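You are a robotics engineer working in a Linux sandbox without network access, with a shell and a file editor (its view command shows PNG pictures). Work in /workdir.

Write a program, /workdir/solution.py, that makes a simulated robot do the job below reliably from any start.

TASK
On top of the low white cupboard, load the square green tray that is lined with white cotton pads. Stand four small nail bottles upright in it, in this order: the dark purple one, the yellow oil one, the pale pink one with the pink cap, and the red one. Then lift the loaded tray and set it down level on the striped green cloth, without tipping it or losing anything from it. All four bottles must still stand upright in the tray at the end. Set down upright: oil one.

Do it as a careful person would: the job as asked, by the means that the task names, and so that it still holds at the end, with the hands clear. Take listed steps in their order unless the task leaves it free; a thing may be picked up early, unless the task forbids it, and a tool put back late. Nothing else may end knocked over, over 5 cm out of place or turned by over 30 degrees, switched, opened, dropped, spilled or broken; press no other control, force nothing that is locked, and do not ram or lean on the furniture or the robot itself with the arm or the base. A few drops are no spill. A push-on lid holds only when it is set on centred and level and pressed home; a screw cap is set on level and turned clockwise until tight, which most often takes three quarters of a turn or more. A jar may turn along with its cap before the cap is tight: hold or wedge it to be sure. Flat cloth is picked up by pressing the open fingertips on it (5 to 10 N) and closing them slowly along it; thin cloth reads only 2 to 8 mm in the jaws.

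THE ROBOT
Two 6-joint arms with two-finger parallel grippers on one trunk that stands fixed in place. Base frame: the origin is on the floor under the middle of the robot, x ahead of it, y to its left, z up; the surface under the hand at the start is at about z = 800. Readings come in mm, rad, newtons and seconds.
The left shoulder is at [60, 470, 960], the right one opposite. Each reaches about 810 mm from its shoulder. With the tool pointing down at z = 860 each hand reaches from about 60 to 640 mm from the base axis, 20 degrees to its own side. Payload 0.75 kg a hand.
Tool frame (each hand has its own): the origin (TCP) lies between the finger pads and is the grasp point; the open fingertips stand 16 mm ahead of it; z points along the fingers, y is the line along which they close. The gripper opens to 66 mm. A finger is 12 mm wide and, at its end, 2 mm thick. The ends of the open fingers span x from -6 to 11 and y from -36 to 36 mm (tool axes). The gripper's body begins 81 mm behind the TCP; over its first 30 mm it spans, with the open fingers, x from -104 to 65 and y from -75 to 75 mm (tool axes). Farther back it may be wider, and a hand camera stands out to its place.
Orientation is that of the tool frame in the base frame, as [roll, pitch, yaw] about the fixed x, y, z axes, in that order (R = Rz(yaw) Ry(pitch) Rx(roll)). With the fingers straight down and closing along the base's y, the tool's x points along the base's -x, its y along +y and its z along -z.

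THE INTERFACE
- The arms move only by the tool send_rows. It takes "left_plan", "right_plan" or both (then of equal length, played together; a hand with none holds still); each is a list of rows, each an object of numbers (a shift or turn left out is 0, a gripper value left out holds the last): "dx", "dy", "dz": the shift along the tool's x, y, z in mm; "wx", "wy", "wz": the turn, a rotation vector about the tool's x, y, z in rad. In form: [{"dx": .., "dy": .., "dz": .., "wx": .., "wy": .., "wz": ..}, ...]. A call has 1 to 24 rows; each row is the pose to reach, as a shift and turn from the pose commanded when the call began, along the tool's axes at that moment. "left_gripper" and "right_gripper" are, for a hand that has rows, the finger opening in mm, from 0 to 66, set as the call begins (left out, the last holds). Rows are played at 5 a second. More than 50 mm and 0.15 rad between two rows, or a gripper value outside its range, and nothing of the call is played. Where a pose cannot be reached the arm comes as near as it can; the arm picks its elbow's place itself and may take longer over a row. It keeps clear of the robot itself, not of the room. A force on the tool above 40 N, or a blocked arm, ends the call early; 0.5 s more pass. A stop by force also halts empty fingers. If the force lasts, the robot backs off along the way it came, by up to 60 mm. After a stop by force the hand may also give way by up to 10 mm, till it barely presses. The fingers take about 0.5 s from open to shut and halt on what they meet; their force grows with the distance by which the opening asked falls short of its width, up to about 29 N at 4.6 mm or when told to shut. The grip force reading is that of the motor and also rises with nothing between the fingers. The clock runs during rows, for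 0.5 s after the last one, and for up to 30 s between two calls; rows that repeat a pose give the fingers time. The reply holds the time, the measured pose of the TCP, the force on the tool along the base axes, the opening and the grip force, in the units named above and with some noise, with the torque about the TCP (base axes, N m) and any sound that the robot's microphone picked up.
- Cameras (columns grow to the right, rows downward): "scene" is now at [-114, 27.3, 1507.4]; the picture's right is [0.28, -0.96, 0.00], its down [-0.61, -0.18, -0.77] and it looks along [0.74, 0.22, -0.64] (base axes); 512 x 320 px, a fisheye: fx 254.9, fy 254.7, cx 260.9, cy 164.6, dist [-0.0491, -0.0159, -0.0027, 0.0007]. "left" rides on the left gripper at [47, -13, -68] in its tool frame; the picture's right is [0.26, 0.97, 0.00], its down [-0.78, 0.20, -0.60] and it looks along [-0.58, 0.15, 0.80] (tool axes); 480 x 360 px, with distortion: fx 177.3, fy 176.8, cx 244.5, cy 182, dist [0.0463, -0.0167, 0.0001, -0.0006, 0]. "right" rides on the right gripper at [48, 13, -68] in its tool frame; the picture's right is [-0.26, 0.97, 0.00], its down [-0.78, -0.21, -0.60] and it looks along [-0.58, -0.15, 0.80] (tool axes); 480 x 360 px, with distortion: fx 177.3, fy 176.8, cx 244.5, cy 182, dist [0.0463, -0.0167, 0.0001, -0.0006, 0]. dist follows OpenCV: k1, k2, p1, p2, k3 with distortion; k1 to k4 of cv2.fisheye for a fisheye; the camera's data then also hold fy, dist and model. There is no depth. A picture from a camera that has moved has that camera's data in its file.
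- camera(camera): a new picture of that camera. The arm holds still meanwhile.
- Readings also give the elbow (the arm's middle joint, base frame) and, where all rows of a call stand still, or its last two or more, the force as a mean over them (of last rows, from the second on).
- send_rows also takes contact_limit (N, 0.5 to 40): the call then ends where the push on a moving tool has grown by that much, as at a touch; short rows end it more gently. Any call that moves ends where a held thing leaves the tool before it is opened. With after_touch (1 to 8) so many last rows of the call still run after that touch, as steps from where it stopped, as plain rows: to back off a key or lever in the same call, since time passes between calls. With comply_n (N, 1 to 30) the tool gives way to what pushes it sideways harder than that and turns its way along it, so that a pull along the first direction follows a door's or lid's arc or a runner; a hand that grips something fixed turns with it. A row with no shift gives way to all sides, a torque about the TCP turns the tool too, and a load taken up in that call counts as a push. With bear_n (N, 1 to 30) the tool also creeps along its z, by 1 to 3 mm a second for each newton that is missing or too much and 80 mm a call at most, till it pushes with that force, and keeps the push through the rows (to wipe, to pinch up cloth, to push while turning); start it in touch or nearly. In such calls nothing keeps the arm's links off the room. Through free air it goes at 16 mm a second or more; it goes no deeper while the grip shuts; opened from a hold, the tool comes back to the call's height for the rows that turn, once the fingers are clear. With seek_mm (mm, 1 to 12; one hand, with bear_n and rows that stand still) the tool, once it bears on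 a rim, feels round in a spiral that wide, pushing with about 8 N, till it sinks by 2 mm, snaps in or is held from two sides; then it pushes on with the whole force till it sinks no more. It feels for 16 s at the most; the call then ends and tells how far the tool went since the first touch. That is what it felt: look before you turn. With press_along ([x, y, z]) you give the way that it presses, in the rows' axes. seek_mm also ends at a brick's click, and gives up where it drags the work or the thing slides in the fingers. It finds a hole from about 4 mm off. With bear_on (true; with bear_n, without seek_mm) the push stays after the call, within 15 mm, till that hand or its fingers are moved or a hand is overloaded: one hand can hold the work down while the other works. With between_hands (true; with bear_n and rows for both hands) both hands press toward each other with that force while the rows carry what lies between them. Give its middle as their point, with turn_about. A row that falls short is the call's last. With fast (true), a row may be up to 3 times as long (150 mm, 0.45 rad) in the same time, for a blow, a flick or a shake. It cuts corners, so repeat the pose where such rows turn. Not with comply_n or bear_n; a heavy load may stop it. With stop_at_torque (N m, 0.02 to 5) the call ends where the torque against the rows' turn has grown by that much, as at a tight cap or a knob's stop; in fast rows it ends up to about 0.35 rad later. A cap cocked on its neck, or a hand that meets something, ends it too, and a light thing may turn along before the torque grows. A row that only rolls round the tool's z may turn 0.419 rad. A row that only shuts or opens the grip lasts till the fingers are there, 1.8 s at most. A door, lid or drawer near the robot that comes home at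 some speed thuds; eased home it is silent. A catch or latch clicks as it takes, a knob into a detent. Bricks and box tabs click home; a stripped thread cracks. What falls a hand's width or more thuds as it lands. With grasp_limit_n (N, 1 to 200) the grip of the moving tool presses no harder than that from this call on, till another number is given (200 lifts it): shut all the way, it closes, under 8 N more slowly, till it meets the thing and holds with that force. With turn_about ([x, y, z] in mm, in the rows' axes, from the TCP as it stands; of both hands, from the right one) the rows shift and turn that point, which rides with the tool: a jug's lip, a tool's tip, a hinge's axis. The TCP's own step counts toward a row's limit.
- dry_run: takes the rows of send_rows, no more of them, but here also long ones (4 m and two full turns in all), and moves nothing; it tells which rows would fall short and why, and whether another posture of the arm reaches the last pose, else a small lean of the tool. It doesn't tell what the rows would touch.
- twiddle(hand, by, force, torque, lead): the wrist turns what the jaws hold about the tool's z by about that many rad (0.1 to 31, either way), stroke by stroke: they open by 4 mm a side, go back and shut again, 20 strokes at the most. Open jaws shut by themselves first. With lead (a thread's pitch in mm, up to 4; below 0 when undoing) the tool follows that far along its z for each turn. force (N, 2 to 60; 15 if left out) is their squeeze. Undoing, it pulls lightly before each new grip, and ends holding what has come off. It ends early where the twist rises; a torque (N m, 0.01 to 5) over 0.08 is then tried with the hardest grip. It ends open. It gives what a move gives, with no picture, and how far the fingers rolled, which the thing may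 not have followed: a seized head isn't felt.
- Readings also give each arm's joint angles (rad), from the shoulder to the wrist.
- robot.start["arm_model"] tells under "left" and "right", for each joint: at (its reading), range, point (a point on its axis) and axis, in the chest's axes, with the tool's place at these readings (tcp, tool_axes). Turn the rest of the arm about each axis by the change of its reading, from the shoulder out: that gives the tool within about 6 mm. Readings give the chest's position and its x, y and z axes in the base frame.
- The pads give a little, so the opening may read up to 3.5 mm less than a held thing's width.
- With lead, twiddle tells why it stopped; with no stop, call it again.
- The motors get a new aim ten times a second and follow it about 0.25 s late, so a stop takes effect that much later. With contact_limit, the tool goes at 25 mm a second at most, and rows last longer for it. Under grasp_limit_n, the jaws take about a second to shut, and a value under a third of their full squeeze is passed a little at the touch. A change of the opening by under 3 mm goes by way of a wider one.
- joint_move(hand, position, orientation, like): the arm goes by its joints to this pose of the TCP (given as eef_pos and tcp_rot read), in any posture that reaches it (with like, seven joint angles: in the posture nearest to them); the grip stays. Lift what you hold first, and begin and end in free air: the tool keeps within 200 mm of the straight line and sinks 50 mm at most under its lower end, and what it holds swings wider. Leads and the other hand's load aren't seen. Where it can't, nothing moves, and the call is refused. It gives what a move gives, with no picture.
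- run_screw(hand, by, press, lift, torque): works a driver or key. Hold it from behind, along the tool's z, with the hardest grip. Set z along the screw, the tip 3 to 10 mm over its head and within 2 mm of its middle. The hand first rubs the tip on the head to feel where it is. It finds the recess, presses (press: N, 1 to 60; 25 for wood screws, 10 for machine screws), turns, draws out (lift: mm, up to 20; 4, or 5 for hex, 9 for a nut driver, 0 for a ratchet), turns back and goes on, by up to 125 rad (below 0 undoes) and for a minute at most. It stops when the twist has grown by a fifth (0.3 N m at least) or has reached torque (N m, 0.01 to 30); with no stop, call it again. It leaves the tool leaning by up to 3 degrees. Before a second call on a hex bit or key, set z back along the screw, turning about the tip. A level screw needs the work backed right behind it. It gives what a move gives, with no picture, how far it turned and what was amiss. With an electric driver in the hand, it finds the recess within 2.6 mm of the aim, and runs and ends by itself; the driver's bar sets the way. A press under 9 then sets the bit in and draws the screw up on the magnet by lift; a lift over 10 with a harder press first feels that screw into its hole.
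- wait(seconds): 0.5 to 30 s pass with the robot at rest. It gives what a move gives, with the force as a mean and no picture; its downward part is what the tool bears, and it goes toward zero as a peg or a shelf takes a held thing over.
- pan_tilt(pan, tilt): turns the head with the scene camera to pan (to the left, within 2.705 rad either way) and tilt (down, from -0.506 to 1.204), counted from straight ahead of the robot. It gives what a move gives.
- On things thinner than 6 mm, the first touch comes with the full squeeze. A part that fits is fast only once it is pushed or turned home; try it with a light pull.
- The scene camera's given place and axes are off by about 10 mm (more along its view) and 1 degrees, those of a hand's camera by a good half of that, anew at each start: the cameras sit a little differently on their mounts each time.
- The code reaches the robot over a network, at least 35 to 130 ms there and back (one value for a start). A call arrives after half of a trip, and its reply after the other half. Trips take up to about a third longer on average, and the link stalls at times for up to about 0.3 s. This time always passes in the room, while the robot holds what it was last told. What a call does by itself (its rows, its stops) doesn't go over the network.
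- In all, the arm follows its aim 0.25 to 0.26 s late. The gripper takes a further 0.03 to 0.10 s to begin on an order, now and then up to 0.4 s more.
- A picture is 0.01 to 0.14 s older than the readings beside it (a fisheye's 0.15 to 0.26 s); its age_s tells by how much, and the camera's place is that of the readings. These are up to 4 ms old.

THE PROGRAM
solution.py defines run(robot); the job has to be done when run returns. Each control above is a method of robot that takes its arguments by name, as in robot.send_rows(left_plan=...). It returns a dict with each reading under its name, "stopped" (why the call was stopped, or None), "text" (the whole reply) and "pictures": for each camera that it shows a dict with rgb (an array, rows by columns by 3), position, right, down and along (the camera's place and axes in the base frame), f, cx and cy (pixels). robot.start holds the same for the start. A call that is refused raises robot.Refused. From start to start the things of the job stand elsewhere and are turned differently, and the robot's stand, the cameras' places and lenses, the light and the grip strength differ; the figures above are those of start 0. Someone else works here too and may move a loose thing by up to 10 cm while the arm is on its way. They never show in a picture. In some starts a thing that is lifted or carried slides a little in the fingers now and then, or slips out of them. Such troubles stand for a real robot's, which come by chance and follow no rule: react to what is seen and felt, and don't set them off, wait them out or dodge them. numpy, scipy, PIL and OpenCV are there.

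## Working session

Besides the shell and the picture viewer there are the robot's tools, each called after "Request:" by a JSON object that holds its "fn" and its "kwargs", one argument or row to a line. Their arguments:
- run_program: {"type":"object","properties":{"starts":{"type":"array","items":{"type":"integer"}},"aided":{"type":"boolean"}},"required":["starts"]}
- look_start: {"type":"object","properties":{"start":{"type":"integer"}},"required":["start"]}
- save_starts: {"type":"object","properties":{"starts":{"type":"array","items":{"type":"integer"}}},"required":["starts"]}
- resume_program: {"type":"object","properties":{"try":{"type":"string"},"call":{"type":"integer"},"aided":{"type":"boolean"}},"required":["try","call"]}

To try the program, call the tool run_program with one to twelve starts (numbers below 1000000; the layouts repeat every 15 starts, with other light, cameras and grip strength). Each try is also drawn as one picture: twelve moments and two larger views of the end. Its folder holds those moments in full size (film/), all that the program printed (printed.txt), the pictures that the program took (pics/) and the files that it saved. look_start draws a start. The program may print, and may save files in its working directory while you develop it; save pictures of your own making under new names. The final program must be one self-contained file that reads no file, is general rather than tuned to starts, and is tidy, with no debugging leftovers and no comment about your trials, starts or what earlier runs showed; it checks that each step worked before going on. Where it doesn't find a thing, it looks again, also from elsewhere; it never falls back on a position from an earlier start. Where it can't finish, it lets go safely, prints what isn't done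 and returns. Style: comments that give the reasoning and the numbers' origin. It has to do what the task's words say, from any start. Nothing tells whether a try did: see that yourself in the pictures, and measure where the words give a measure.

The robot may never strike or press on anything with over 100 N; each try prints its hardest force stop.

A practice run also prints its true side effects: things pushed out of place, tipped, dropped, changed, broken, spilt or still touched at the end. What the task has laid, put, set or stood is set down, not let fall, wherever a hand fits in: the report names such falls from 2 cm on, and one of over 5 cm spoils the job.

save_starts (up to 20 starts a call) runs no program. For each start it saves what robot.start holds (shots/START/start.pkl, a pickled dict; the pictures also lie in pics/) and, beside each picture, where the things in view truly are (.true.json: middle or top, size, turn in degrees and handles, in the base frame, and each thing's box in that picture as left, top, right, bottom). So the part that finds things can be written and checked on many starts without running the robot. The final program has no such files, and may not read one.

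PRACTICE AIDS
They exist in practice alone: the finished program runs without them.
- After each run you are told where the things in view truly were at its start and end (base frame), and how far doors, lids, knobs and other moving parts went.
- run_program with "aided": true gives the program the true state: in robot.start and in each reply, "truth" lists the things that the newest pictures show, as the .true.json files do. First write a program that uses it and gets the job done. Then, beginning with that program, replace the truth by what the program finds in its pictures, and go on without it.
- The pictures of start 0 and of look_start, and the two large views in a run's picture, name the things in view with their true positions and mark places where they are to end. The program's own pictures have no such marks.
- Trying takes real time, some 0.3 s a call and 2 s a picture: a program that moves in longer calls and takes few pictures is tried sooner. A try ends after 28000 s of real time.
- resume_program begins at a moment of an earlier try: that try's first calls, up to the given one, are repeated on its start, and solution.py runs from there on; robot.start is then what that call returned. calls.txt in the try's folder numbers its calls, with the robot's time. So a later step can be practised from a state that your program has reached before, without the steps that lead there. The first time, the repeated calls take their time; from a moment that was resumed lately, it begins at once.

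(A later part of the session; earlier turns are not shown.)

```bash
cd /workdir/dev; cat p5_plan.py
```

```text
from p4_find import *
#--
# ---------------------------------------------------------------- Plans for the right hand

PAD = np.array([5.0, 0.0, 11.0])    # the middle of the fingertips' pads, tool frame
GRIP_HEIGHT = 60.0      # on the cap; the fingers then stay over the neighbours' bodies
CARRY = 22.0            # a carried bottle's foot clears the tray's walls by 10 mm, and it would not fall far
SLACK = 24.0            # nearer to the stretched arm, the joints' friction reads as a force that stops the move
ROOM = 12.0             # twice what the soft arm may stray from its way
LEG = 40.0              # a bottle is carried so far between two checks of the grip
# Openings: round a cap of 19 mm with room for error, just free of it between its neighbours, and astride a wall of 3 mm.
OPEN_PICK, OPEN_PLACE, OPEN_WALL, OPEN_WIDE = 46.0, 32.0, 13.0, 66.0
RAISE_LEAN = np.radians(36)     # standing a bottle up turns the hand by 90 degrees, so it has to lean the other way first
MOST_TURN = np.radians(25)      # the tray is squared to the cloth, but stays under the 30 degrees that count as turned
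SAG = np.radians(1.0)           # the pads give about so much under the loaded tray


def hand_points(width):
    """Points on the right hand's fingers, rail, camera and bracket (tool frame), from the given sizes and the pictures."""
    sections = [a + t * (b - a) for a, b in zip(FINGER_HULL, FINGER_HULL[1:]) for t in (0, 1 / 3, 2 / 3)]
    finger = np.array([c[k] + t * (c[k + 2] - c[k]) for c in sections for k in (0, 1) for t in np.linspace(0, 1, 4)])
    rail = [[x, y, z] for x in (-21, 0, 21) for y in np.linspace(-75, 75, 13) for z in (-72, -95)]
    camera = [[x, y, z] for x, z in ((41, -73), (54, -64), (60, -72), (65, -81)) for y in (3, 15, 27)]
    bracket = [[x, y, z] for x, z in ((-55, -105), (-80, -105), (-104, -105), (-104, -135)) for y in (-25, 0, 25)]
    return np.vstack([*fingers(finger, width), rail, camera, bracket])


HAND = {width: hand_points(width) for width in (OPEN_PICK, OPEN_PLACE, OPEN_WALL)}


def grip_height(held):
    """How high over its foot the pads hold a bottle given in the tool frame."""
    return (PAD - held.foot) @ held.axis


def gripped(bottle):
    """The bottle (tool frame) as the shut fingers hold it: in their middle plane."""
    height, axis = grip_height(bottle), unit(bottle.axis * [1, 0, 1])
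    return Bottle(bottle.kind, bottle.at(height) * [1, 0, 1] - height * axis, axis)


class Block:
    """A square obstacle, by the pose of its underside's middle, half its side and its height."""

    def __init__(self, square, half, high):
        self.square, self.half, self.top = square, half, square[0][2] + high

    def distance(self, points):
        return np.maximum(off_middle(points, self.square) - self.half, points[..., 2] - self.top)


def room(points, others):
    """The least distance from points to the other bottles or blocks."""
    return min([b.distance(points).min() for b in others] + [100.0])


def rim_distance(points, tray):
    """The least distance from points to the tray's walls."""
    return np.maximum(np.abs(off_middle(points, tray) - WALL) - 1.5, points[:, 2] - tray[0][2] - TRAY_HIGH).min()


def merit(free):
    """What so much room is worth, in mm: more than ROOM nothing more, the last few millimetres much.
    The plans weigh each radian of an awkward pose against a few mm of it."""
    return min(free, ROOM) - 3 * max(5 - free, 0)


def plan_pick(chain, bottle, others):
    """The best way to take a standing bottle by its cap. The hand leans as little as lets it reach,
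    but by 18 degrees, so that its camera sees the cap from the side. Gives (merit, p, R) or None."""
    cap, options = bottle.at(GRIP_HEIGHT), []
    for swing in np.radians([0, 12, -12, 24, -24, 36, -36, 50, -50]):
        for lean in np.radians(np.arange(18, 71, 2)):
            R = pointing(bearing(cap - chain.shoulder) + swing, lean)
            p = cap - R @ PAD
            if chain.slack(p + CARRY * UP, R) >= SLACK:
                options.append((merit(room(p + HAND[OPEN_PICK] @ R.T, others)) - 3 * abs(swing) - 12 * lean, p, R))
                break
    return max(options, key=lambda o: o[0], default=None)


def standing_poses(chain, held, R, spot):
    """The hand's poses within reach at which the held bottle stands on spot, as (swing from the arm's line, p, R)."""
    R = levelling(R @ held.axis, UP) @ R
    radial = bearing(spot - chain.shoulder) - bearing(np.cross(R[:, 1], UP))
    for swing in np.radians([0, 15, -15, 30, -30, 45, -45, 60, -60]):
        turned = yawed(radial + swing) @ R
        p = spot - turned @ held.foot
        if chain.slack(p + CARRY * UP, turned) >= SLACK:
            yield swing, p, turned


def plan_place(chain, held, R, spot, others):
    """The best way to stand the held bottle on spot. Gives (merit, p, R) or None."""
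    options = [(merit(room(p + HAND[OPEN_PLACE] @ turned.T, others)) - 4 * abs(swing), p, turned)
               for swing, p, turned in standing_poses(chain, held, R, spot)]
    return max(options, key=lambda o: o[0], default=None)


def plan_spots(chain, waiting, spots, loaded):
    """Of all ways to share out the free spots, takes the one that leaves the hand the most room
    and the bottles the freest ways. Gives the first waiting bottle's spot."""
    def total(order):
        value, placed = 0, list(loaded)
        for k, (bottle, spot) in enumerate(zip(waiting, order)):
            others = placed + waiting[k + 1:]
            pick = plan_pick(chain, bottle, others)
            if pick:
                place = plan_place(chain, bottle.seen_from(*pick[1:]), pick[2], spot, others)
                way = np.linspace(bottle.foot, spot, 20) + CARRY * UP
                value += pick[0] + (place[0] if place else -100) + 0.3 * min(room(way, others), 35)
            placed.append(Bottle(bottle.kind, spot))
        return value
    return max(permutations(spots, min(len(waiting), len(spots))), key=total)[0]


def plan_carry(chain, held, start, goal, others):
    """The shortest low way for the held bottle round the others, straight or by one corner.
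    Gives its poses, at most LEG apart, or None."""
    (p0, R0), (p1, R1) = start, goal
    a, b, w = p0 + R0 @ held.foot, p1 + R1 @ held.foot, turn_of(R1 @ R0.T)
    points = np.vstack([HAND[OPEN_PLACE], held.points()])
    need = min(ROOM, room(p0 + points @ R0.T, others) - 1, room(p1 + points @ R1.T, others) - 1)

    def length(corner):
        return np.linalg.norm(corner - a) + np.linalg.norm(corner - b)

    def poses(corner, step):
        marks = [0, np.linalg.norm(corner - a), length(corner)]
        for begin, end in zip(marks, marks[1:]):
            for s in np.linspace(begin, end, int((end - begin) / step) + 2)[1:]:
                R = turn(w * s / (marks[2] + 1e-6)) @ R0
                yield np.array([np.interp(s, marks, k) for k in zip(a, corner, b)]) - R @ held.foot, R
    # No corner lies far ahead of or behind the ends: other things stand at the back, and in front is the cupboard's edge.
    steps = np.arange(-192, 193, 16.0)
    ways = (a + b) / 2 + level_grid(steps[np.abs(steps) < abs(a[0] - b[0]) / 2 + 45], steps, 0).reshape(-1, 3)
    for corner in sorted(ways, key=lambda c: length(c) + 0.01 * np.linalg.norm(2 * c - a - b)):
        if all(chain.slack(p, R) >= SLACK - 8 and room(p + points @ R.T, others) >= need for p, R in poses(corner, 8)):
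            return list(poses(corner, LEG)) if length(corner) > LEG else [goal]
    return None


def rights(held):
    """Whether a bottle held so (tool frame) can be stood up: it is held by the middle of its cap,
    and the hand will then lean by 56 degrees at most, with its camera underneath as always."""
    return held.axis[0] < 0 and held.axis[2] < -0.55 and abs(grip_height(held) - GRIP_HEIGHT) < 5


def fallen_grasps(chain, bottle, obstacles, tray, floor):
    """Ways to take a fallen bottle by its cap or its body, the best first, as (opening, p, R)."""
    level, options = unit(bottle.axis * [1, 1, 0]), []
    pitches, rolls = np.radians(np.arange(-48, 49, 12)), np.radians(np.arange(-45, 46, 9))
    for sign, skew, pitch, roll in product((1, -1), (0, 0.4, -0.4), pitches, rolls):
        R = yawed(skew) @ turn(roll * level) @ pointing(bearing(sign * level), pitch)
        for height, width in ((GRIP_HEIGHT, OPEN_PLACE), (CAP_TOP - 7, OPEN_PLACE), (BODY_HIGH / 2, OPEN_PICK)):
            p = bottle.at(height) - R @ PAD
            if chain.slack(p + 60 * UP, R) < SLACK:
                continue
            rise = max(floor + 3 - (p + HAND[width] @ R.T)[:, 2].min(), 0)      # keeps the lower finger off the floor
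            p[2] += rise
            cloud = np.vstack([p + (HAND[width] - [0, 0, k]) @ R.T for k in (0, 25)])
            free = min(room(cloud, obstacles), 3 * rim_distance(cloud, tray))       # grazing the tray does no harm
            if rise < 5 and free > 1:
                cost = 15 * abs(skew) + 5 * abs(roll) + 2 * abs(pitch) + rise + 0.1 * abs(height - GRIP_HEIGHT)
                options.append((merit(free) - cost + 8 * rights(bottle.seen_from(p, R)), width, p, R))
    return [option[1:] for option in sorted(options, key=lambda o: -o[0])]


def plan_beds(hand, kind, places, obstacles, cloth):
    """Ways to lay a bottle down so that it can then be stood up, the best first: with its cap to the side or towards
    the arm, with room to spare should it roll, and best on the cloth, where it hardly does."""
    beds = []
    for place, swing in product(places, np.radians([90, -90, 115, -115, 135, -135])):
        axis = heading(bearing(place - hand.chain.shoulder) + swing)
        bed = Bottle(kind, place + BODY_RADIUS * UP - BODY_HIGH / 2 * axis, axis)
        R = pointing(bearing(axis), -RAISE_LEAN)
        p = bed.at(GRIP_HEIGHT) - R @ PAD
        points = np.vstack([bed.points(), p + HAND[OPEN_PLACE] @ R.T])
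        free = min(room(points, obstacles), hand.chain.slack(p + 60 * UP, R) - SLACK)
        if free > 2 * ROOM and can_lift(hand, p, R):
            beds.append((min(free, 50) - 3 * abs(swing) - 0.1 * off_middle(place, cloth), bed))
    return [bed for _, bed in sorted(beds, key=lambda b: -b[0])]


def can_lift(hand, p, R):
    """Whether the hand easily takes this pose, and also one from which what it holds passes over the caps."""
    return hand.chain.slack(p, R) > SLACK and all(hand.posture(p + z * UP, R) is not None for z in (0, 90))


def plan_rescue(hand, bottle, grasps, spots, beds, obstacles):
    """The first of the grasps from which a fallen bottle can be stood on one of spots, or else laid as one of beds.
    Gives (opening, the grasp, the pose at the end) or None."""
    def ends(held, R):
        for spot in spots if rights(held) else ():
            # Best with the fingers pointing ahead: the low wrist is then well bent, and far from the things at the back.
            yield from sorted((pose[1:] for pose in standing_poses(hand.chain, held, R, spot)), key=lambda pose: -pose[1][0, 2])
        axis = R @ held.axis
        for bed in beds:
            turned = yawed(bearing(bed.axis) - bearing(axis)) @ levelling(axis, unit(axis * [1, 1, 0])) @ R
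            yield bed.foot - turned @ held.foot, turned
    for width, p, R in grasps:
        if can_lift(hand, p, R):
            for there, turned in ends(gripped(bottle.seen_from(p, R)), R):
                if room(there + HAND[width] @ turned.T, obstacles) > ROOM and can_lift(hand, there, turned):
                    return width, (p, R), (there, turned)
    return None


def tray_spots(tray, wall):
    """Four places, alike on both sides of the grip so that the tray hangs level. The load pries the fingers open by its moment
    about the gripped wall, so the bottles crowd round the inner finger: 5 mm or more from it and from the walls, 9 from each other."""
    out, along = SIDES[wall], np.cross(UP, SIDES[wall])
    return [tray[0] + tray[1] @ ((WALL - back) * out + s * aside * along + TRAY_FLOOR * UP)
            for back, aside in ((58, 21.5), (24, 41.5)) for s in (1, -1)]


def plan_tray(hand, tray, goal, by, bottles):
    """The best grip on the middle of a wall, fingers down, with which the hand can bring the tray to goal and turn it so far.
    Without bottles, it reckons with them on their spots. Gives (wall, p, R) or None."""
    options = []
    for wall, sign, shift in product(range(4), (1, -1), np.arange(-9, 10, 1.5)):
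        out = tray[1] @ SIDES[wall]
        along = np.cross(UP, out)
        R = turn(SAG * along) @ pointing(bearing(sign * along), 0)
        p = tray[0] + WALL * out + shift * along + TRAY_FLOOR * UP - R @ FINGER_END
        ends = [(p + 60 * UP, R), (goal + yawed(by) @ (p - tray[0]), yawed(by) @ R)]
        slack = min(hand.chain.slack(*end) for end in ends)
        roll = max(abs(wrap(bearing(-axes[:, 0]) - bearing(place - hand.chain.shoulder))) for place, axes in ends)
        free = room(p + HAND[OPEN_WALL] @ R.T, bottles or [Bottle('', spot) for spot in tray_spots(tray, wall)])
        if slack >= SLACK / 2:
            options.append((merit(free) - 0.25 * abs(shift) - roll + 0.05 * min(slack, 90), ends, (wall, p, R)))
    for _, ends, plan in sorted(options, key=lambda o: -o[0]):
        if all(hand.posture(*end) is not None for end in ends):
            return plan
    return None
```

```bash
cd /workdir/dev; cat p6_job.py
```

```text
from p5_plan import *
#--
# ---------------------------------------------------------------- The job

ORDER = ['purple', 'oil', 'pink', 'red']
TABLE = 800.0           # as given; the calibration refines it
# Where the left hand waits and watches: out of the right arm's way, and over the tallest things on its side of the cupboard.
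PARK = np.array([290.0, 190.0, 1125.0])
# Places to look at in a search; together their pictures cover what the right hand reaches of the cupboard.
LOOKOUTS = [(450, -40), (420, -260), (440, 90), (540, -120), (330, -100), (540, 40), (330, 60), (500, -330)]
# Views of the tray as (distance, lean, swing, roll), in mm and degrees, which between them turn every joint.
CALIBRATION_VIEWS = [(260, 30, 0, 0), (190, 25, -35, 0), (160, 0, 0, -50), (135, 0, 0, 50),
                     (160, 25, 30, 0), (170, 42, 0, 0), (300, 10, -20, 0)]
SHORT_HOLD = CAP_TOP - 6        # higher up, half of each pad is off the cap
TRAY_LIFT = 38.0        # well clear of the cloth even if the tray sags, and no great fall should it slip
TRAY_LEG = 70.0         # the tray is carried so far between two checks
MOST_SAG = np.radians(8)        # the tray's far edge then hangs 18 mm low, and is still clear of the cloth
MOST_MISHAPS, MOST_ALIKE = 12, 4        # what has failed in the same way so often won't work next time either


class Job:
    def __init__(self, robot):
        self.hand, self.watcher = Hand(robot, 'right'), Hand(robot, 'left')
        self.ready = self.parked = False
        self.table = TABLE
        self.tray = self.cloth = None           # their poses
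        self.bottles = {}
        self.lost = []                          # the bottles that are no longer where they were last seen
        self.wall = self.square = None          # by which wall the tray is to be carried, and at which yaw set down
        self.first = self.places = None         # where the bottles first stood, and a grid of places free of other things
        self.front, self.clutter = None, []     # the x of the cupboard's edge, and blocks round the other things on it
        self.held = self.held_width = None      # the bottle in the fingers (tool frame), and their opening on it
        self.home = None                        # where it stood
        self.pinch = None                       # the tray in the fingers
        self.stood = 0                          # so many bottles stand in the tray in their order
        self.carried = False                    # the tray has been carried since the last one was stood in it
        self.upset = False                      # a step has failed, so what is known may no longer be true

    # ---- What is known

    def loaded(self, kind):
        bottle = self.bottles.get(kind)
        return bool(bottle) and bottle.tilt() < 0.15 and off_middle(bottle.foot, self.tray) < TRAY_HALF - 12

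    def others(self, kind):
        return [b for k, b in self.bottles.items() if k != kind and k not in self.lost]

    def fallen(self):
        return [k for k, b in self.bottles.items() if b.fallen() and k not in self.lost]

    def on_cloth(self, p):
        return self.cloth is not None and off_middle(p, self.cloth) < CLOTH_HALF

    def ground(self, p):
        """The point under p on the cupboard, or on the cloth."""
        return np.r_[p[:2], self.table + CLOTH_HIGH * self.on_cloth(p)]

    def take_tray(self, p, yaw):
        """The tray now rests at p, and what stood in it has moved with it."""
        tray = self.ground(p), yawed(yaw)
        for kind in list(filter(self.loaded, ORDER)):
            self.bottles[kind] = Bottle(kind, self.bottles[kind].seen_from(*self.tray).placed(*tray).foot)
        self.tray = tray

    def left_to_do(self):
        left = ['the %s bottle is not stood in the tray' % kind for kind in ORDER[self.stood:]]
        if not (self.carried and all(map(self.on_cloth, corners(self.tray)))):
            left.append('the loaded tray is not set down on the cloth')
        return left

    # ---- Looking

    def park(self):
        if not self.parked:
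            self.watcher.move(PARK, facing(PARK, np.r_[LOOKOUTS[0], TABLE]))
            self.parked = True

    def watch(self, target):
        """Turns the left hand's camera on target, from as near as it reaches but outside the right hand's 260 mm."""
        target = np.r_[target[:2], self.table]
        way = unit((PARK - target) * [1, 1, 0])
        for back in range(260, 700, 20):
            p = target + min(back, (PARK - target) @ way) * way + (PARK[2] - self.table) * UP
            if self.watcher.chain.slack(p, facing(p, target)) > 2 * SLACK:
                break
        self.parked = False
        self.watcher.move(p, facing(p, target))

    def clear_height(self, R):
        """The TCP's height at which all of the hand passes well over the caps."""
        return self.table + CAP_TOP + 26 - (HAND[OPEN_PICK] @ R[2]).min()

    def rise(self):
        p, R = self.hand.pose()
        if p[2] < self.clear_height(R):
            self.hand.move(np.r_[p[:2], self.clear_height(R)], step=10)

    def go(self, p, R, grip):
        """Takes the empty hand there, over all the bottles, with the left one out of its way."""
        self.park()
        way = self.hand.sweep(p, R, 30)
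        self.hand.follow([(np.r_[place[:2], max(place[2], self.clear_height(axes) - 4)], axes) for place, axes in way], grip)

    def look_at(self, target, distance=260.0, lean=30, swing=0, roll=0):
        """A picture of target from the right hand (angles in degrees), which leans further where it wouldn't reach."""
        hand, target = self.hand, np.r_[target[:2], self.table]
        for degrees in range(lean, 66, 3):
            R = pointing(bearing(target - hand.chain.shoulder) + np.radians(swing), np.radians(degrees)) @ yawed(np.radians(roll))
            p = target - distance * R[:, 2]
            p[2] = max(p[2], self.clear_height(R))
            while room(p + HAND[OPEN_PICK] @ R.T, self.clutter) < 2 * ROOM:
                p[2] += 5
            if hand.chain.slack(p, R) > 1.5 * SLACK and hand.posture(p, R) is not None:
                self.go(p, R, OPEN_WIDE)
                break
        return hand.look()

    def see_tray(self, views):
        """Takes the tray's place from these views. False if they don't show it."""
        def fitted(p, R, bottles=()):
            return TrayFit(views, self.ground(p), R, bottles=bottles, ground=CLOTH_GREEN if self.on_cloth(p) else 1)
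        fit = fitted(*self.tray, self.bottles.values())
        for some in [views] + [[v] for v in views if len(views) > 1]:
            found = not fit.sure and seek_tray(some, self.table)
            other = found and fitted(*found)
            if other and other.sure:
                fit = other
        if fit.good:        # a square looks the same after each quarter turn; the nearest keeps its walls' numbers
            yaw = bearing(self.tray[1][:, 0])
            self.take_tray(fit.p, yaw + wrap(bearing(fit.R[:, 0]) - yaw, np.pi / 2))
        return fit.good

    def see_cloth(self, views):
        """Takes the cloth's place from these views. False if they don't show it."""
        found = seek_cloth(views, self.table, self.tray, self.cloth)
        self.cloth = found or self.cloth
        return bool(found)

    def still_there(self, kind, views):
        """Whether two of the views show the bottle about where it was. If so, takes its place from them."""
        was = self.bottles[kind]
        bottle, agree = fit_cap(views, was, (6, 6, 2, 0.05, 0.05, 0.1), others=self.others(kind))
        there = len(agree) >= 2 and apart(bottle.foot, was.foot) < 8 and bottle.rests(self.table)
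        if there:
            self.bottles[kind] = bottle
        return there

    def see_bottle(self, kind, views, tried):
        """Takes the bottle's place from two or more views. False if they don't show it."""
        known = kind in self.bottles
        if len(views) < 2:
            return False
        if known and self.still_there(kind, views):
            return True
        bottle = seek_bottle(views, kind, self.table)
        if known and not bottle and len(views) > 2:
            bottle = self.seek_fallen(kind, views[-4:], tried)
        if bottle:
            self.bottles[kind] = bottle
        return bool(bottle)

    def seek_fallen(self, kind, views, tried):
        """Far views only hint at a lying bottle, which may have rolled some 200 mm. Three near, steep ones tell how it lies."""
        others = self.others(kind)
        guesses = guess_bottles(views, kind, self.table, self.bottles[kind].foot, 210, FLAT[::2], others)
        caps = (guess.at(CAP_MIDDLE) for guess in guesses)
        cap = next((c for c in caps if c[0] > self.front and all(apart(c, t) > 25 for t in tried)), None)
        if cap is None or len(tried) > 3:
            return None
        tried.append(cap)
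        near = [self.look_at(cap, 130, lean, swing) for lean, swing in ((15, 45), (0, 0), (15, -45))]
        return seek_bottle(near, kind, self.table, cap, 24, UPRIGHT + FLAT + PROPPED, others)

    def find(self, name, see, views, was, distance):
        """Looks till see(views) has it: where it was, from three sides, and then all over the cupboard."""
        views = list(views)
        places = [(was, swing) for swing in (0, 30, -30) if was is not None] + [(t, 0) for t in LOOKOUTS]
        while not (views and see(views)):
            if not places:
                raise Mishap('the %s is not to be seen' % name)
            target, swing = places.pop(0)
            views.append(self.look_at(target, distance, 20, swing))

    def find_tray(self, views):
        was = self.tray[0]
        self.find('tray', lambda v: self.see_tray(v[-2:]), views, was, 170)
        if apart(self.tray[0], was) > 25:       # it was seen off the picture's middle: look straight at it
            self.see_tray([self.look_at(self.tray[0], 170, 20)])

    def find_cloth(self, views=()):
        was = self.cloth and self.cloth[0]
        self.find('cloth', self.see_cloth, views, was, 300)
        if was is not None and apart(self.cloth[0], was) > 25:
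            self.see_cloth([self.look_at(self.cloth[0], 300, 20)])

    def find_bottle(self, kind, views):
        was, tried = self.bottles.get(kind), []
        self.find(kind + ' bottle', lambda v: self.see_bottle(kind, v, tried), views, was and was.foot, 220)

    def survey(self):
        """Finds everything anew, and counts the bottles that still stand in the tray."""
        self.park()
        views = [self.watcher.look()] + [self.look_at(self.tray[0], 200, 25, swing) for swing in (-25, 25)]
        self.find_tray(views)
        self.find_cloth()
        self.lost = [kind for kind in ORDER if not self.still_there(kind, views)]
        for kind in list(self.lost):
            with suppress(Mishap):
                self.find_bottle(kind, views)
                self.lost.remove(kind)
        if self.lost and not self.fallen():     # fallen ones may hide it, and are dealt with first
            raise Mishap('the %s bottle is not to be seen' % self.lost[0])
        self.stood = min([self.stood] + [k for k, kind in enumerate(ORDER) if not self.loaded(kind)])

    # ---- Getting ready

    def see_fingers(self, hand):
        """Calibrates a camera on its fingers, at two openings. Before something dark they don't show, so the hand turns."""
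        for _ in range(4):
            views = []
            for width in (44, OPEN_WIDE):
                hand.hold(3, width)
                views.append(hand.look())
            if fit_mount(hand, views):
                return
            hand.move(hand.pose()[0], hand.pose()[1] @ yawed(0.4))
        raise Mishap('the %s camera does not show its fingers' % hand.side)

    def calibrate_arms(self):
        """Finds the tray and calibrates both arms on it. Gives the views taken, which show the whole cupboard."""
        hand, watcher = self.hand, self.watcher
        views = [watcher.look()]
        for lookout in LOOKOUTS:
            views.append(self.look_at(lookout))
            found = seek_tray(views[-1:], TABLE) or seek_tray(views, TABLE)
            if found:
                break
        else:
            raise Mishap('the tray is not to be seen')
        target, fits = found[0], []
        views = views[:1] + [self.look_at(target, *how) for how in CALIBRATION_VIEWS]
        views += [self.look_at(LOOKOUTS[k]) for k in (2, 0, 1)]
        self.parked = False
        for shift, roll in (([90, -110, 0], 0.6), ([10, -160, 0], -0.6), ([70, -60, 0], -0.3)):
            watcher.move(PARK + shift, facing(PARK + shift, target, roll))
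            views.append(watcher.look())
        self.park()
        for view in views:      # uncalibrated, each view puts the tray some centimetres and degrees off
            found = seek_tray([view], TABLE)
            if found and apart(found[0], target) < 70:
                fits.append(TrayFit([view], *found, spans=(12, 6, 3, 2.5), spread=(20, 20, 15, 0.06, 0.06, 0.1)))
        fits = [fit for fit in fits if fit.good]
        while sum(f.edges[0][0].hand is hand for f in fits) >= 5:
            self.tray, misses = calibrate([hand, watcher], fits, TABLE)
            if max(misses) < 1.5:       # pixels; a view that is further off took something else for a wall
                return views
            fits.pop(int(np.argmax(misses)))
        raise Mishap('too few pictures agree on the tray')

    def get_ready(self):
        # The left hand gains its height in the first part of its way, before it comes to the tall things.
        z, way = self.watcher.pose()[0][2], self.watcher.line(PARK, facing(PARK, np.r_[LOOKOUTS[0], TABLE]), 20)
        self.watcher.follow([(np.r_[p[:2], min(z + 2.5 * (p[2] - z), PARK[2])], R) for p, R in way])
        self.parked = True
        self.see_fingers(self.hand)
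        self.see_fingers(self.watcher)
        views = self.calibrate_arms()
        self.table, self.bottles, self.cloth = self.tray[0][2], {}, None
        for view in views:
            view.update()
        for kind in ORDER:
            self.find_bottle(kind, views)
        self.find_cloth(views)
        yaw = bearing(self.tray[1][:, 0])
        self.square = yaw + np.clip(wrap(bearing(self.cloth[1][:, 0]) - yaw, np.pi / 2), -MOST_TURN, MOST_TURN)
        self.wall = self.wall_grip([])[0]
        self.mark_out()
        self.ready = True

    def mark_out(self):
        """Between the bottles, the tray and the middle of the cloth the cupboard's top is free. As the pictures show,
        other things stand close behind the bottles, up to 140 mm high, and a spray bottle of 280 mm farther to their left."""
        self.first = {kind: bottle.foot for kind, bottle in self.bottles.items()}
        feet = np.array(list(self.first.values()))
        hull = cv2.convexHull(np.float32([*feet, self.tray[0], *corners(self.cloth)])[:, :2].copy())
        grid = level_grid(MAP_X[::8], MAP_Y[::8], 0).reshape(-1, 3)
        self.places = [p for p in grid if cv2.pointPolygonTest(hull, tuple(p[:2]), True) > -5]
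< truncated lines 288-404 >
...er, R)
            for pose in way or [(over, R)]:
                hand.move(*pose, step=10)
                if abs(hand.width - self.held_width) > 0.15:        # one step of the reading
                    self.in_hand()
                if self.too_low() > 7:
                    break
            else:
                return
        raise Mishap('the %s bottle keeps sliding in the fingers' % self.held.kind)

    def hop(self, p, R):
        """Takes the held bottle over the pose p, R, at the least height at which nothing is in its way."""
        hand, others = self.hand, self.others(self.held.kind) + self.clutter
        points, way = np.vstack([HAND[OPEN_PLACE], self.held.points()]), hand.sweep(p, R, 16)
        for lift in range(20, 130, 10):
            clouds = [place + lift * UP + points @ axes.T for place, axes in way]
            if min(min(room(c, others), c[:, 2].min() - self.table - TRAY_HIGH) for c in clouds) > ROOM:
                break
        hand.move(hand.pose()[0] + lift * UP, step=8, within=4)
        hand.follow([(place + lift * UP, axes) for place, axes in way])

    def settle(self, p, R):
        """Lowers what the hand holds till it rests, with the hand at p, R. The arm gives about 1 mm for each newton,
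        so aiming a little too deep presses gently; friction may hold it up, and then it aims deeper."""
        self.hand.move(p - 1 * UP, R, step=3.5, free=False)
        if self.hand.pose()[0][2] > p[2] + 2:
            self.hand.move(p - 3.5 * UP, R, step=3.5, free=False)

    def put_down(self, p, R, width=OPEN_PLACE):
        """Lets go of the held bottle once it rests, with the hand at p, R."""
        self.hand.move(p + TRAY_HIGH * UP, R, step=6, within=2)
        self.settle(p, R)
        self.hand.hold(4, width)
        self.bottles[self.held.kind] = self.held.placed(p, R)
        self.held = None

    def set_down(self, p, R):
        """Stands the held bottle down; the fingers leave its cap upwards before the hand draws back."""
        self.put_down(p, R)
        p, R = self.hand.pose()
        self.hand.follow(self.hand.line(p + 30 * UP, R, 10) + [self.hover(p, R)])

    def load(self, kind):
        self.pick(kind)
        view = self.lift()
        if grip_height(self.held) > SHORT_HOLD:
            self.home = None        # it is put down where it is, and taken anew
            raise Mishap('the %s bottle has slid to the end of its cap' % kind)
        self.see_tray([view, self.watcher.look()])
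        place = self.choose_spot()
        spot = self.tray[0] + self.tray[1] @ place
        for _ in range(4):
            self.carry(spot)
            if not self.see_tray([self.in_hand(), self.watcher.look()]):
                raise Mishap('the tray is not under the %s bottle' % kind)
            was, spot = spot, self.tray[0] + self.tray[1] @ place
            if apart(spot, was) < 6:
                break
        else:
            raise Mishap('the tray does not stay where it is')
        self.set_down(*self.standing_on(spot))
        view = self.hand.look()
        bottle, agree = fit_cap([view], self.bottles[kind], (6, 6, 1.5, 0.03, 0.03, 0.01))
        if agree:
            self.bottles[kind] = bottle
        else:
            self.find_bottle(kind, [view, self.watcher.look()])
        if not self.loaded(kind):
            raise Mishap('the %s bottle does not stand in the tray' % kind)
        self.stood, self.carried = self.stood + 1, False

    # ---- A fallen bottle

    def take_fallen(self, kind, width, p, R):
        """Comes down along the fingers to the grasp p, R, corrects it by a close look, and grips."""
        hand, was = self.hand, self.bottles[kind]
        near = p - 28 * R[:, 2]
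        self.go(np.r_[near[:2], max(near[2], self.clear_height(R))], R, width)
        hand.move(near, R, step=10, within=2)
        bottle, agree = fit_cap([hand.look()], was, (6, 6, 1, 0.02, 0.02, 0.08))
        if not agree:
            bottle = was
        hand.move(p + (bottle.at(CAP_MIDDLE) - was.at(CAP_MIDDLE)) * [1, 1, 0], R, step=6, within=2.5)
        self.grip(bottle)
        self.home = None

    def open_places(self):
        """The places at which a bottle is clear of the tray and of the cloth's edge."""
        return np.array([self.ground(p) for p in self.places
                         if off_middle(p, self.tray) > TRAY_HALF + 30 and abs(off_middle(p, self.cloth) - CLOTH_HALF) > 22])

    def spots_aside(self, kind):
        """The best places to stand a bottle out of the way: with room for the open fingers, and near where it first stood."""
        def worth(place):
            return min(room(place + BODY_RADIUS * UP, self.others(kind)), 70) - 0.1 * apart(place, self.first[kind])
        return sorted(self.open_places(), key=worth, reverse=True)[:8]

    def move_fallen(self, kind):
        """Stands a fallen bottle up or, if no grasp allows that, lays it down so that one will. False if it can't be got at."""
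        hand, bottle, obstacles = self.hand, self.bottles[kind], self.others(kind) + self.clutter
        grasps = fallen_grasps(hand.chain, bottle, obstacles, self.tray, self.ground(bottle.foot)[2] + TRAY_FLOOR)
        obstacles.append(Block(self.tray, TRAY_HALF, TRAY_HIGH))
        beds = plan_beds(hand, kind, self.open_places(), obstacles, self.cloth)
        plan = plan_rescue(hand, bottle, grasps[:150], self.spots_aside(kind), beds[:40], obstacles)
        if plan is None:
            return False
        width, grasp, (p, R) = plan
        end = bottle.seen_from(*grasp).placed(p, R)
        self.take_fallen(kind, width, *grasp)
        self.hop(p, R)
        if end.fallen():
            self.put_down(p, R, width)
            hand.move(p - 28 * R[:, 2], R, step=8)
            self.rise()
        else:
            self.in_hand()
            R = levelling(R @ self.held.axis, UP) @ R
            self.set_down(self.ground(end.foot) - R @ self.held.foot, R)
        self.find_bottle(kind, [self.watcher.look()])
        return True

    def make_way(self):
        """Takes the standing bottle that is nearest to the fallen ones out of their way, if it is within the fingers' span."""
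        lying = [self.bottles[kind] for kind in self.fallen()]
        near = {k: room(b.points(), lying) for k, b in self.bottles.items() if not b.fallen() and k not in self.lost}
        if min(near.values(), default=100) > 50:
            raise Mishap('the fallen %s bottle cannot be got at' % lying[0].kind)
        kind = min(near, key=near.get)
        self.pick(kind)
        self.stood = min(self.stood, ORDER.index(kind))
        self.lift()
        spot = self.spots_aside(kind)[0]
        self.carry(spot)
        self.in_hand()
        self.set_down(*self.standing_on(spot))
        raise Mishap('the %s bottle stood in the way of a fallen one' % kind)

    def right_up(self, turn_no):
        """Stands up one of the fallen bottles; with each turn_no it begins with another."""
        fallen = self.fallen()
        kind = next(filter(self.move_fallen, np.roll(fallen, -turn_no).tolist()), None)
        if kind is None:
            self.make_way()
        if self.bottles[kind].fallen():
            self.move_fallen(kind)
        if self.bottles[kind].fallen():
            raise Mishap('the %s bottle still lies' % kind)
        self.upset = len(fallen + self.lost) > 1        # those that lay beside it may have rolled

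    # ---- The tray

    def wall_grip(self, bottles):
        plan = plan_tray(self.hand, self.tray, self.cloth[0], wrap(self.square - bearing(self.tray[1][:, 0])), bottles)
        if plan is None:
            raise Mishap('the tray or the cloth is out of reach')
        return plan

    def take_wall(self, wall, p, R):
        """Comes down astride the wall till the fingertips stand on the ground, and pinches it."""
        hand, was = self.hand, self.tray[0]
        p = p + (self.ground(p)[2] - was[2]) * UP       # the tray may lie across the cloth's edge
        self.go(p + 105 * UP, R, 0)
        empty = hand.squeeze
        self.watch(was)
        hand.move(p + 105 * UP, R, within=2, grip=OPEN_WALL)
        hand.move(p + 60 * UP, R, step=10, within=2)
        # The fingers have 5 mm of room across the wall, and as much between the bottles.
        if not self.see_tray([hand.look(), self.watcher.look()]) or apart(self.tray[0], was) > 4.5:
            raise Mishap('the tray is not under the hand')
        hand.move(p + 18 * UP, R, step=10, within=1.2)
        hand.move(p + 4 * UP, R, step=5, free=False)
        hand.hold(3, 6)     # nearly shut before they touch the pads, which they would drag along
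        for depth in (3, 6, 9):     # till they sink no more: the wall is low, and each mm of it counts against the tray's weight
            z = hand.pose()[0][2]
            hand.move(p - depth * UP, R, step=3, free=False)
            if z - hand.pose()[0][2] < 1:
                break
        if hand.pose()[0][2] > p[2] + 5:
            raise Mishap('the fingers do not get down beside the wall')
        hand.hold(5, 0)
        # The wall sinks into the pads and reads only tenths of a mm, but it raises the squeeze by a quarter or more.
        if hand.width < 0.15 and hand.squeeze < 1.2 * empty:
            hand.hold(3, 4.5)
            raise Mishap('the fingers missed the wall')
        out = self.tray[1] @ SIDES[wall]        # the fingers have drawn the wall between them
        drawn = self.tray[0] + out * ((hand.pose()[0] + hand.pose()[1] @ FINGER_END - self.tray[0]) @ out - WALL)
        self.take_tray(drawn, bearing(self.tray[1][:, 0]))
        self.pinch = Pinch(hand.look(), (self.tray[0], turn(-SAG * np.cross(UP, out)) @ self.tray[1]), self.bottles.values())

    def pinching(self):
        """The squeeze is steady within 3 % on the wall, and falls by over 20 % without it."""
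        return self.hand.squeeze > 0.89 * self.pinch.squeeze

    def hanging(self):
        """The place and yaw of the pinched tray."""
        p, R = self.hand.pose()
        return p + R @ self.pinch.p, bearing(R @ self.pinch.R[:, 0])

    def holding_tray_at(self, p, yaw):
        """The hand's pose at which the pinched tray is level at p."""
        R = yawed(yaw) @ self.pinch.R.T
        return p - R @ self.pinch.p, R

    def check_pinch(self):
        if not self.pinching():
            raise Mishap('the tray has slipped out')
        pried = (self.hand.width - self.pinch.width) / (TRAY_HIGH - 2 * TRAY_FLOOR)     # the wall's tilt between the fingers
        if max(pried, self.pinch.sag(self.hand.look())) > MOST_SAG:
            raise Mishap('the tray sags in the fingers')

    def carry_tray(self):
        self.survey()
        if self.stood < len(ORDER):
            return
        hand = self.hand
        self.take_wall(*self.wall_grip(list(self.bottles.values())))
        hand.move(hand.pose()[0] + TRAY_LIFT * UP, step=5, free=False)
        self.check_pinch()
        start, yaw = self.hanging()
        legs = int(np.ceil(apart(start, self.cloth[0]) / TRAY_LEG))
        for part in np.linspace(0, 1, legs + 1)[1:]:
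            place = np.r_[(start + part * (self.cloth[0] - start))[:2], self.table + TRAY_LIFT]
            hand.move(*self.holding_tray_at(place, yaw + part * wrap(self.square - yaw)), step=10, free=False)
            self.check_pinch()
        self.put_tray_down()
        self.carried = True
        self.survey()

    def put_tray_down(self):
        """Lowers the tray, level, till it rests; then the fingers go straight up between the bottles."""
        hand, (p, yaw) = self.hand, self.hanging()
        rest = max(self.ground(corner)[2] for corner in corners((p, yawed(yaw))))
        p, R = self.holding_tray_at(np.r_[p[:2], rest], yaw)
        hand.move(p + 10 * UP, R, step=5, free=False)
        if not self.pinching():     # empty fingers must not come down on the wall: that would tip the tray up
            raise Mishap('the tray has slipped out')
        self.settle(p, R)
        self.take_tray(*self.hanging())
        self.pinch = None
        # The inner fingertip stands on the cotton pads and would ruck them up under the bottles:
        # it opens just enough to free the 3 mm wall, and further only once it is off them.
        hand.hold(4, 4.5)
        p, R = hand.pose()
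        hand.move(p + 6 * UP, R, step=3, free=False)
        hand.hold(3, 9)
        hand.move(p + 25 * UP, R, step=6)
        hand.move(p + 110 * UP, levelling(R[:, 2], -UP) @ R, step=10)

    # ---- The whole

    def free_hand(self):
        """After a mishap: puts down what the hand still holds, and takes the hand up out of the way."""
        hand = self.hand
        if self.pinch and self.pinching():
            self.put_tray_down()
        elif self.pinch:
            self.take_tray(*self.hanging())
            self.pinch = None
        if self.held and self.holding() and self.home is not None:
            home, self.home = self.home, None       # should this fail too, the bottle is put down where it then is
            self.carry(home)
            self.set_down(*self.standing_on(home))
        if self.held:
            p, R = hand.pose()
            bottle = self.held.placed(p, R)
            p = p + (self.ground(bottle.foot)[2] - bottle.points()[:, 2].min()) * UP
            if self.holding():
                self.put_down(p, R, OPEN_PICK)
            else:       # it is sought first under where it slipped
                hand.hold(3, OPEN_PLACE)
                self.bottles[bottle.kind], self.held = self.held.placed(p, R), None
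        self.rise()

    def step(self, mishaps):
        """Does what is next, after so many mishaps."""
        if self.upset:
            self.free_hand()
            if self.ready:
                self.survey()
            self.upset = False
        elif not self.ready:
            self.get_ready()
        elif self.fallen():
            self.right_up(mishaps)
        elif self.stood < len(ORDER):
            self.load(ORDER[self.stood])
        else:
            self.carry_tray()

    def do(self):
        mishaps = []
        while self.upset or self.left_to_do():
            try:
                self.step(len(mishaps))
            except Mishap as mishap:
                self.upset = True
                mishaps.append(str(mishap))
                print('A step failed: %s.' % mishap)
                if len(mishaps) >= MOST_MISHAPS or mishaps.count(str(mishap)) >= MOST_ALIKE:
                    return self.give_up()
        print('The four bottles stand in the tray, and the tray stands on the cloth.')

    def give_up(self):
        for _ in range(3):
            try:
                self.free_hand()
                break
            except Mishap as mishap:
                print('The hand is not yet free: %s.' % mishap)
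        print('Not done: %s.' % '; '.join(self.left_to_do() or ['the end could not be checked']))


def run(robot):
    Job(robot).do()
```

```bash
cd /workdir/dev; sed -n 280,410p p6_job.py; cat build.py edit.py mk.sh full.sh
```

```text
    def mark_out(self):
        """Between the bottles, the tray and the middle of the cloth the cupboard's top is free. As the pictures show,
        other things stand close behind the bottles, up to 140 mm high, and a spray bottle of 280 mm farther to their left."""
        self.first = {kind: bottle.foot for kind, bottle in self.bottles.items()}
        feet = np.array(list(self.first.values()))
        hull = cv2.convexHull(np.float32([*feet, self.tray[0], *corners(self.cloth)])[:, :2].copy())
        grid = level_grid(MAP_X[::8], MAP_Y[::8], 0).reshape(-1, 3)
        self.places = [p for p in grid if cv2.pointPolygonTest(hull, tuple(p[:2]), True) > -5]
        self.front = min(self.cloth[0][0] - CLOTH_HALF, self.tray[0][0] - TRAY_HALF) - 2 * BODY_RADIUS
        (back, left), half = feet[:, :2].max(0) + [45, 130], 1000
        self.clutter = [Block((np.array([x, y, self.table]), np.eye(3)), half, high)
                        for x, y, high in ((back + half, 0, 140), (0, left + half, 280))]

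    # ---- The bottles

    def hover(self, p, R):
        """Over and a little behind the grasp p, R, where the camera shows the whole bottle."""
        p = p + 45 * UP - 30 * unit(np.cross(R[:, 1], UP))
        return np.r_[p[:2], max(p[2], self.clear_height(R))], R

    def cap_grip(self, kind):
        plan = plan_pick(self.hand.chain, self.bottles[kind], self.others(kind))
        if plan is None:
            raise Mishap('the %s bottle is out of reach' % kind)
        return plan[1:]

    def approach(self, kind):
        """Brings the hand before the bottle, and follows it if it has been moved meanwhile."""
        for _ in range(4):
            was = self.bottles[kind]
            if was.fallen():
                raise Mishap('the %s bottle lies' % kind)
            self.go(*self.hover(*self.cap_grip(kind)), OPEN_PICK)
            view = self.hand.look()
            bottle, agree = fit_cap([view], was)
            if agree and apart(bottle.foot, was.foot) < 8:
                self.bottles[kind] = bottle
                return
            bottle = seek_bottle([view], kind, self.table, was.foot)
            if bottle:
                self.bottles[kind] = bottle
            else:
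                self.find_bottle(kind, [view, self.watcher.look()])
        raise Mishap('the %s bottle does not stay where it is' % kind)

    def pick(self, kind):
        """Takes the bottle by its cap. The camera centres the fingers to 1 mm, so that neither tips it as they shut."""
        self.approach(kind)
        hand, bottle, (p, R) = self.hand, self.bottles[kind], self.cap_grip(kind)
        hand.move(p, R, step=12)
        for _ in range(4):
            view = hand.look()
            seen, agree = fit_cap([view], bottle, (6, 6, 1.5, 0.01, 0.01, 0.01))
            if not agree and cap_scores([view], kind, bottle.foot[None, None], UP).max() < 0.05:
                raise Mishap('the %s bottle is not between the fingers' % kind)
            self.bottles[kind] = bottle = seen if agree else bottle
            p = bottle.at(GRIP_HEIGHT) - R @ PAD
            if (np.abs((p - hand.pose()[0]) @ R) < [2.5, 1.0, 2.5]).all():
                break
            hand.move(p, R, step=6)
        self.grip(bottle)
        self.home = bottle.foot

    def grip(self, bottle):
        self.hand.hold(4, 0)
        if not self.holding():
            self.hand.hold(3, OPEN_PLACE)
            raise Mishap('the fingers missed the %s bottle' % bottle.kind)
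        self.held, self.held_width = gripped(bottle.seen_from(*self.hand.pose())), self.hand.width

    def holding(self):
        """The opening fits a bottle: from the cap's thin end, less what the pads give, to the body."""
        return 12 < self.hand.width < 2 * BODY_RADIUS + 1

    def in_hand(self):
        """Sees where the bottle now sits in the fingers: it can slide and turn in their middle plane only. Gives the view."""
        p, R = self.hand.pose()
        if not self.holding():
            raise Mishap('the %s bottle has slipped out' % self.held.kind)
        view, was = self.hand.look(), self.held.placed(p, R)
        axes = np.c_[np.cross(R[:, 1], was.axis), R[:, 1], was.axis]
        fits = [fit_cap([view], was.varied(-slide * was.axis), (1, 1, 4, 0.002, 0.04, 0.002), axes) for slide in (0, 7, 14, 21)]
        bottle, agree = max(fits, key=lambda f: f[0].support)
        if not agree:       # the fingers close further as the cap slides down in them; 0.3 mm may be their pads settling
            bottle = was.varied(-max(self.held_width - self.hand.width - 0.3, 0) / CAP_TAPER * was.axis)
        self.held, self.held_width = gripped(bottle.seen_from(p, R)), self.hand.width
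        return view

    def too_low(self):
        """By how much the held bottle hangs under the height at which it is carried."""
        return self.table + CARRY - self.held.placed(*self.hand.pose()).foot[2]

    def lift(self):
        self.hand.move(self.hand.pose()[0] + self.too_low() * UP, step=6, within=3)
        return self.in_hand()

    def choose_spot(self):
        """The held bottle's place in the tray, in the tray's frame."""
        spots = tray_spots(self.tray, self.wall)
        placed = [self.bottles[k] for k in ORDER if k != self.held.kind and self.loaded(k)]
        for bottle in placed:
            spots.pop(int(np.argmin([apart(s, bottle.foot) for s in spots])))
        waiting = [b for b in map(self.bottles.get, ORDER) if b not in placed]
        return (plan_spots(self.hand.chain, waiting, spots, placed) - self.tray[0]) @ self.tray[1]

    def standing_on(self, spot):
        """The hand's pose at which the held bottle stands on spot."""
        plan = plan_place(self.hand.chain, self.held, self.hand.pose()[1], spot, self.others(self.held.kind))
        if plan is None:
            raise Mishap('the place for the %s bottle is out of reach' % self.held.kind)
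        return plan[1:]

    def carry(self, spot):
        """Brings the held bottle over spot: low and round the others, and over them only where there is no such way.
        It goes in short legs, since a bottle that has slid down would push the tray along."""
        hand = self.hand
        for _ in range(6):
            if self.too_low() > 5:
                self.lift()
                continue
            p, R = self.standing_on(spot)
            over = np.r_[p[:2], p[2] - spot[2] + self.table + CARRY]
            way = plan_carry(hand.chain, self.held, hand.pose(), (over, R), self.others(self.held.kind))
            if way is None:
                self.hop(over, R)
            for pose in way or [(over, R)]:
                hand.move(*pose, step=10)
                if abs(hand.width - self.held_width) > 0.15:        # one step of the reading
                    self.in_hand()
                if self.too_low() > 7:
                    break
import re
parts=[open(f'/workdir/dev/{n}.py').read() for n in('p1_geom','p2_arm','p3_view','p4_find','p5_plan','p6_job')]
s='\n\n\n'.join(p.split('#--\n',1)[-1].strip('\n') for p in parts)+'\n'
open('/workdir/solution.py','w').write(s);open('/workdir/dev/final.py','w').write(s)
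L=s.split('\n');print(len(L),'lines; longest',max(map(len,L)),[i+1 for i,l in enumerate(L) if len(l)>130])
def sub(f,*pairs):
    s=open(f).read()
    for a,b in pairs:
        if isinstance(a,tuple):
            i=s.index(a[0]);j=s.index(a[1],i) if a[1] else len(s);s=s[:i]+b+s[j:]
        else:
            assert a in s,(f,a);s=s.replace(a,b)
    open(f,'w').write(s)
#!/bin/bash
# mk.sh run call 'todo expr'
cat > /workdir/solution.py <<X
import sys; sys.path.insert(0,'/workdir/dev')
import tracer
from inject import *
def run(robot): tracer.run(robot,('$1',$2),$3)
X
#!/bin/bash
printf "import sys; sys.path.insert(0,'/workdir/dev')\nfrom tracer import run\n" > /workdir/solution.py
```

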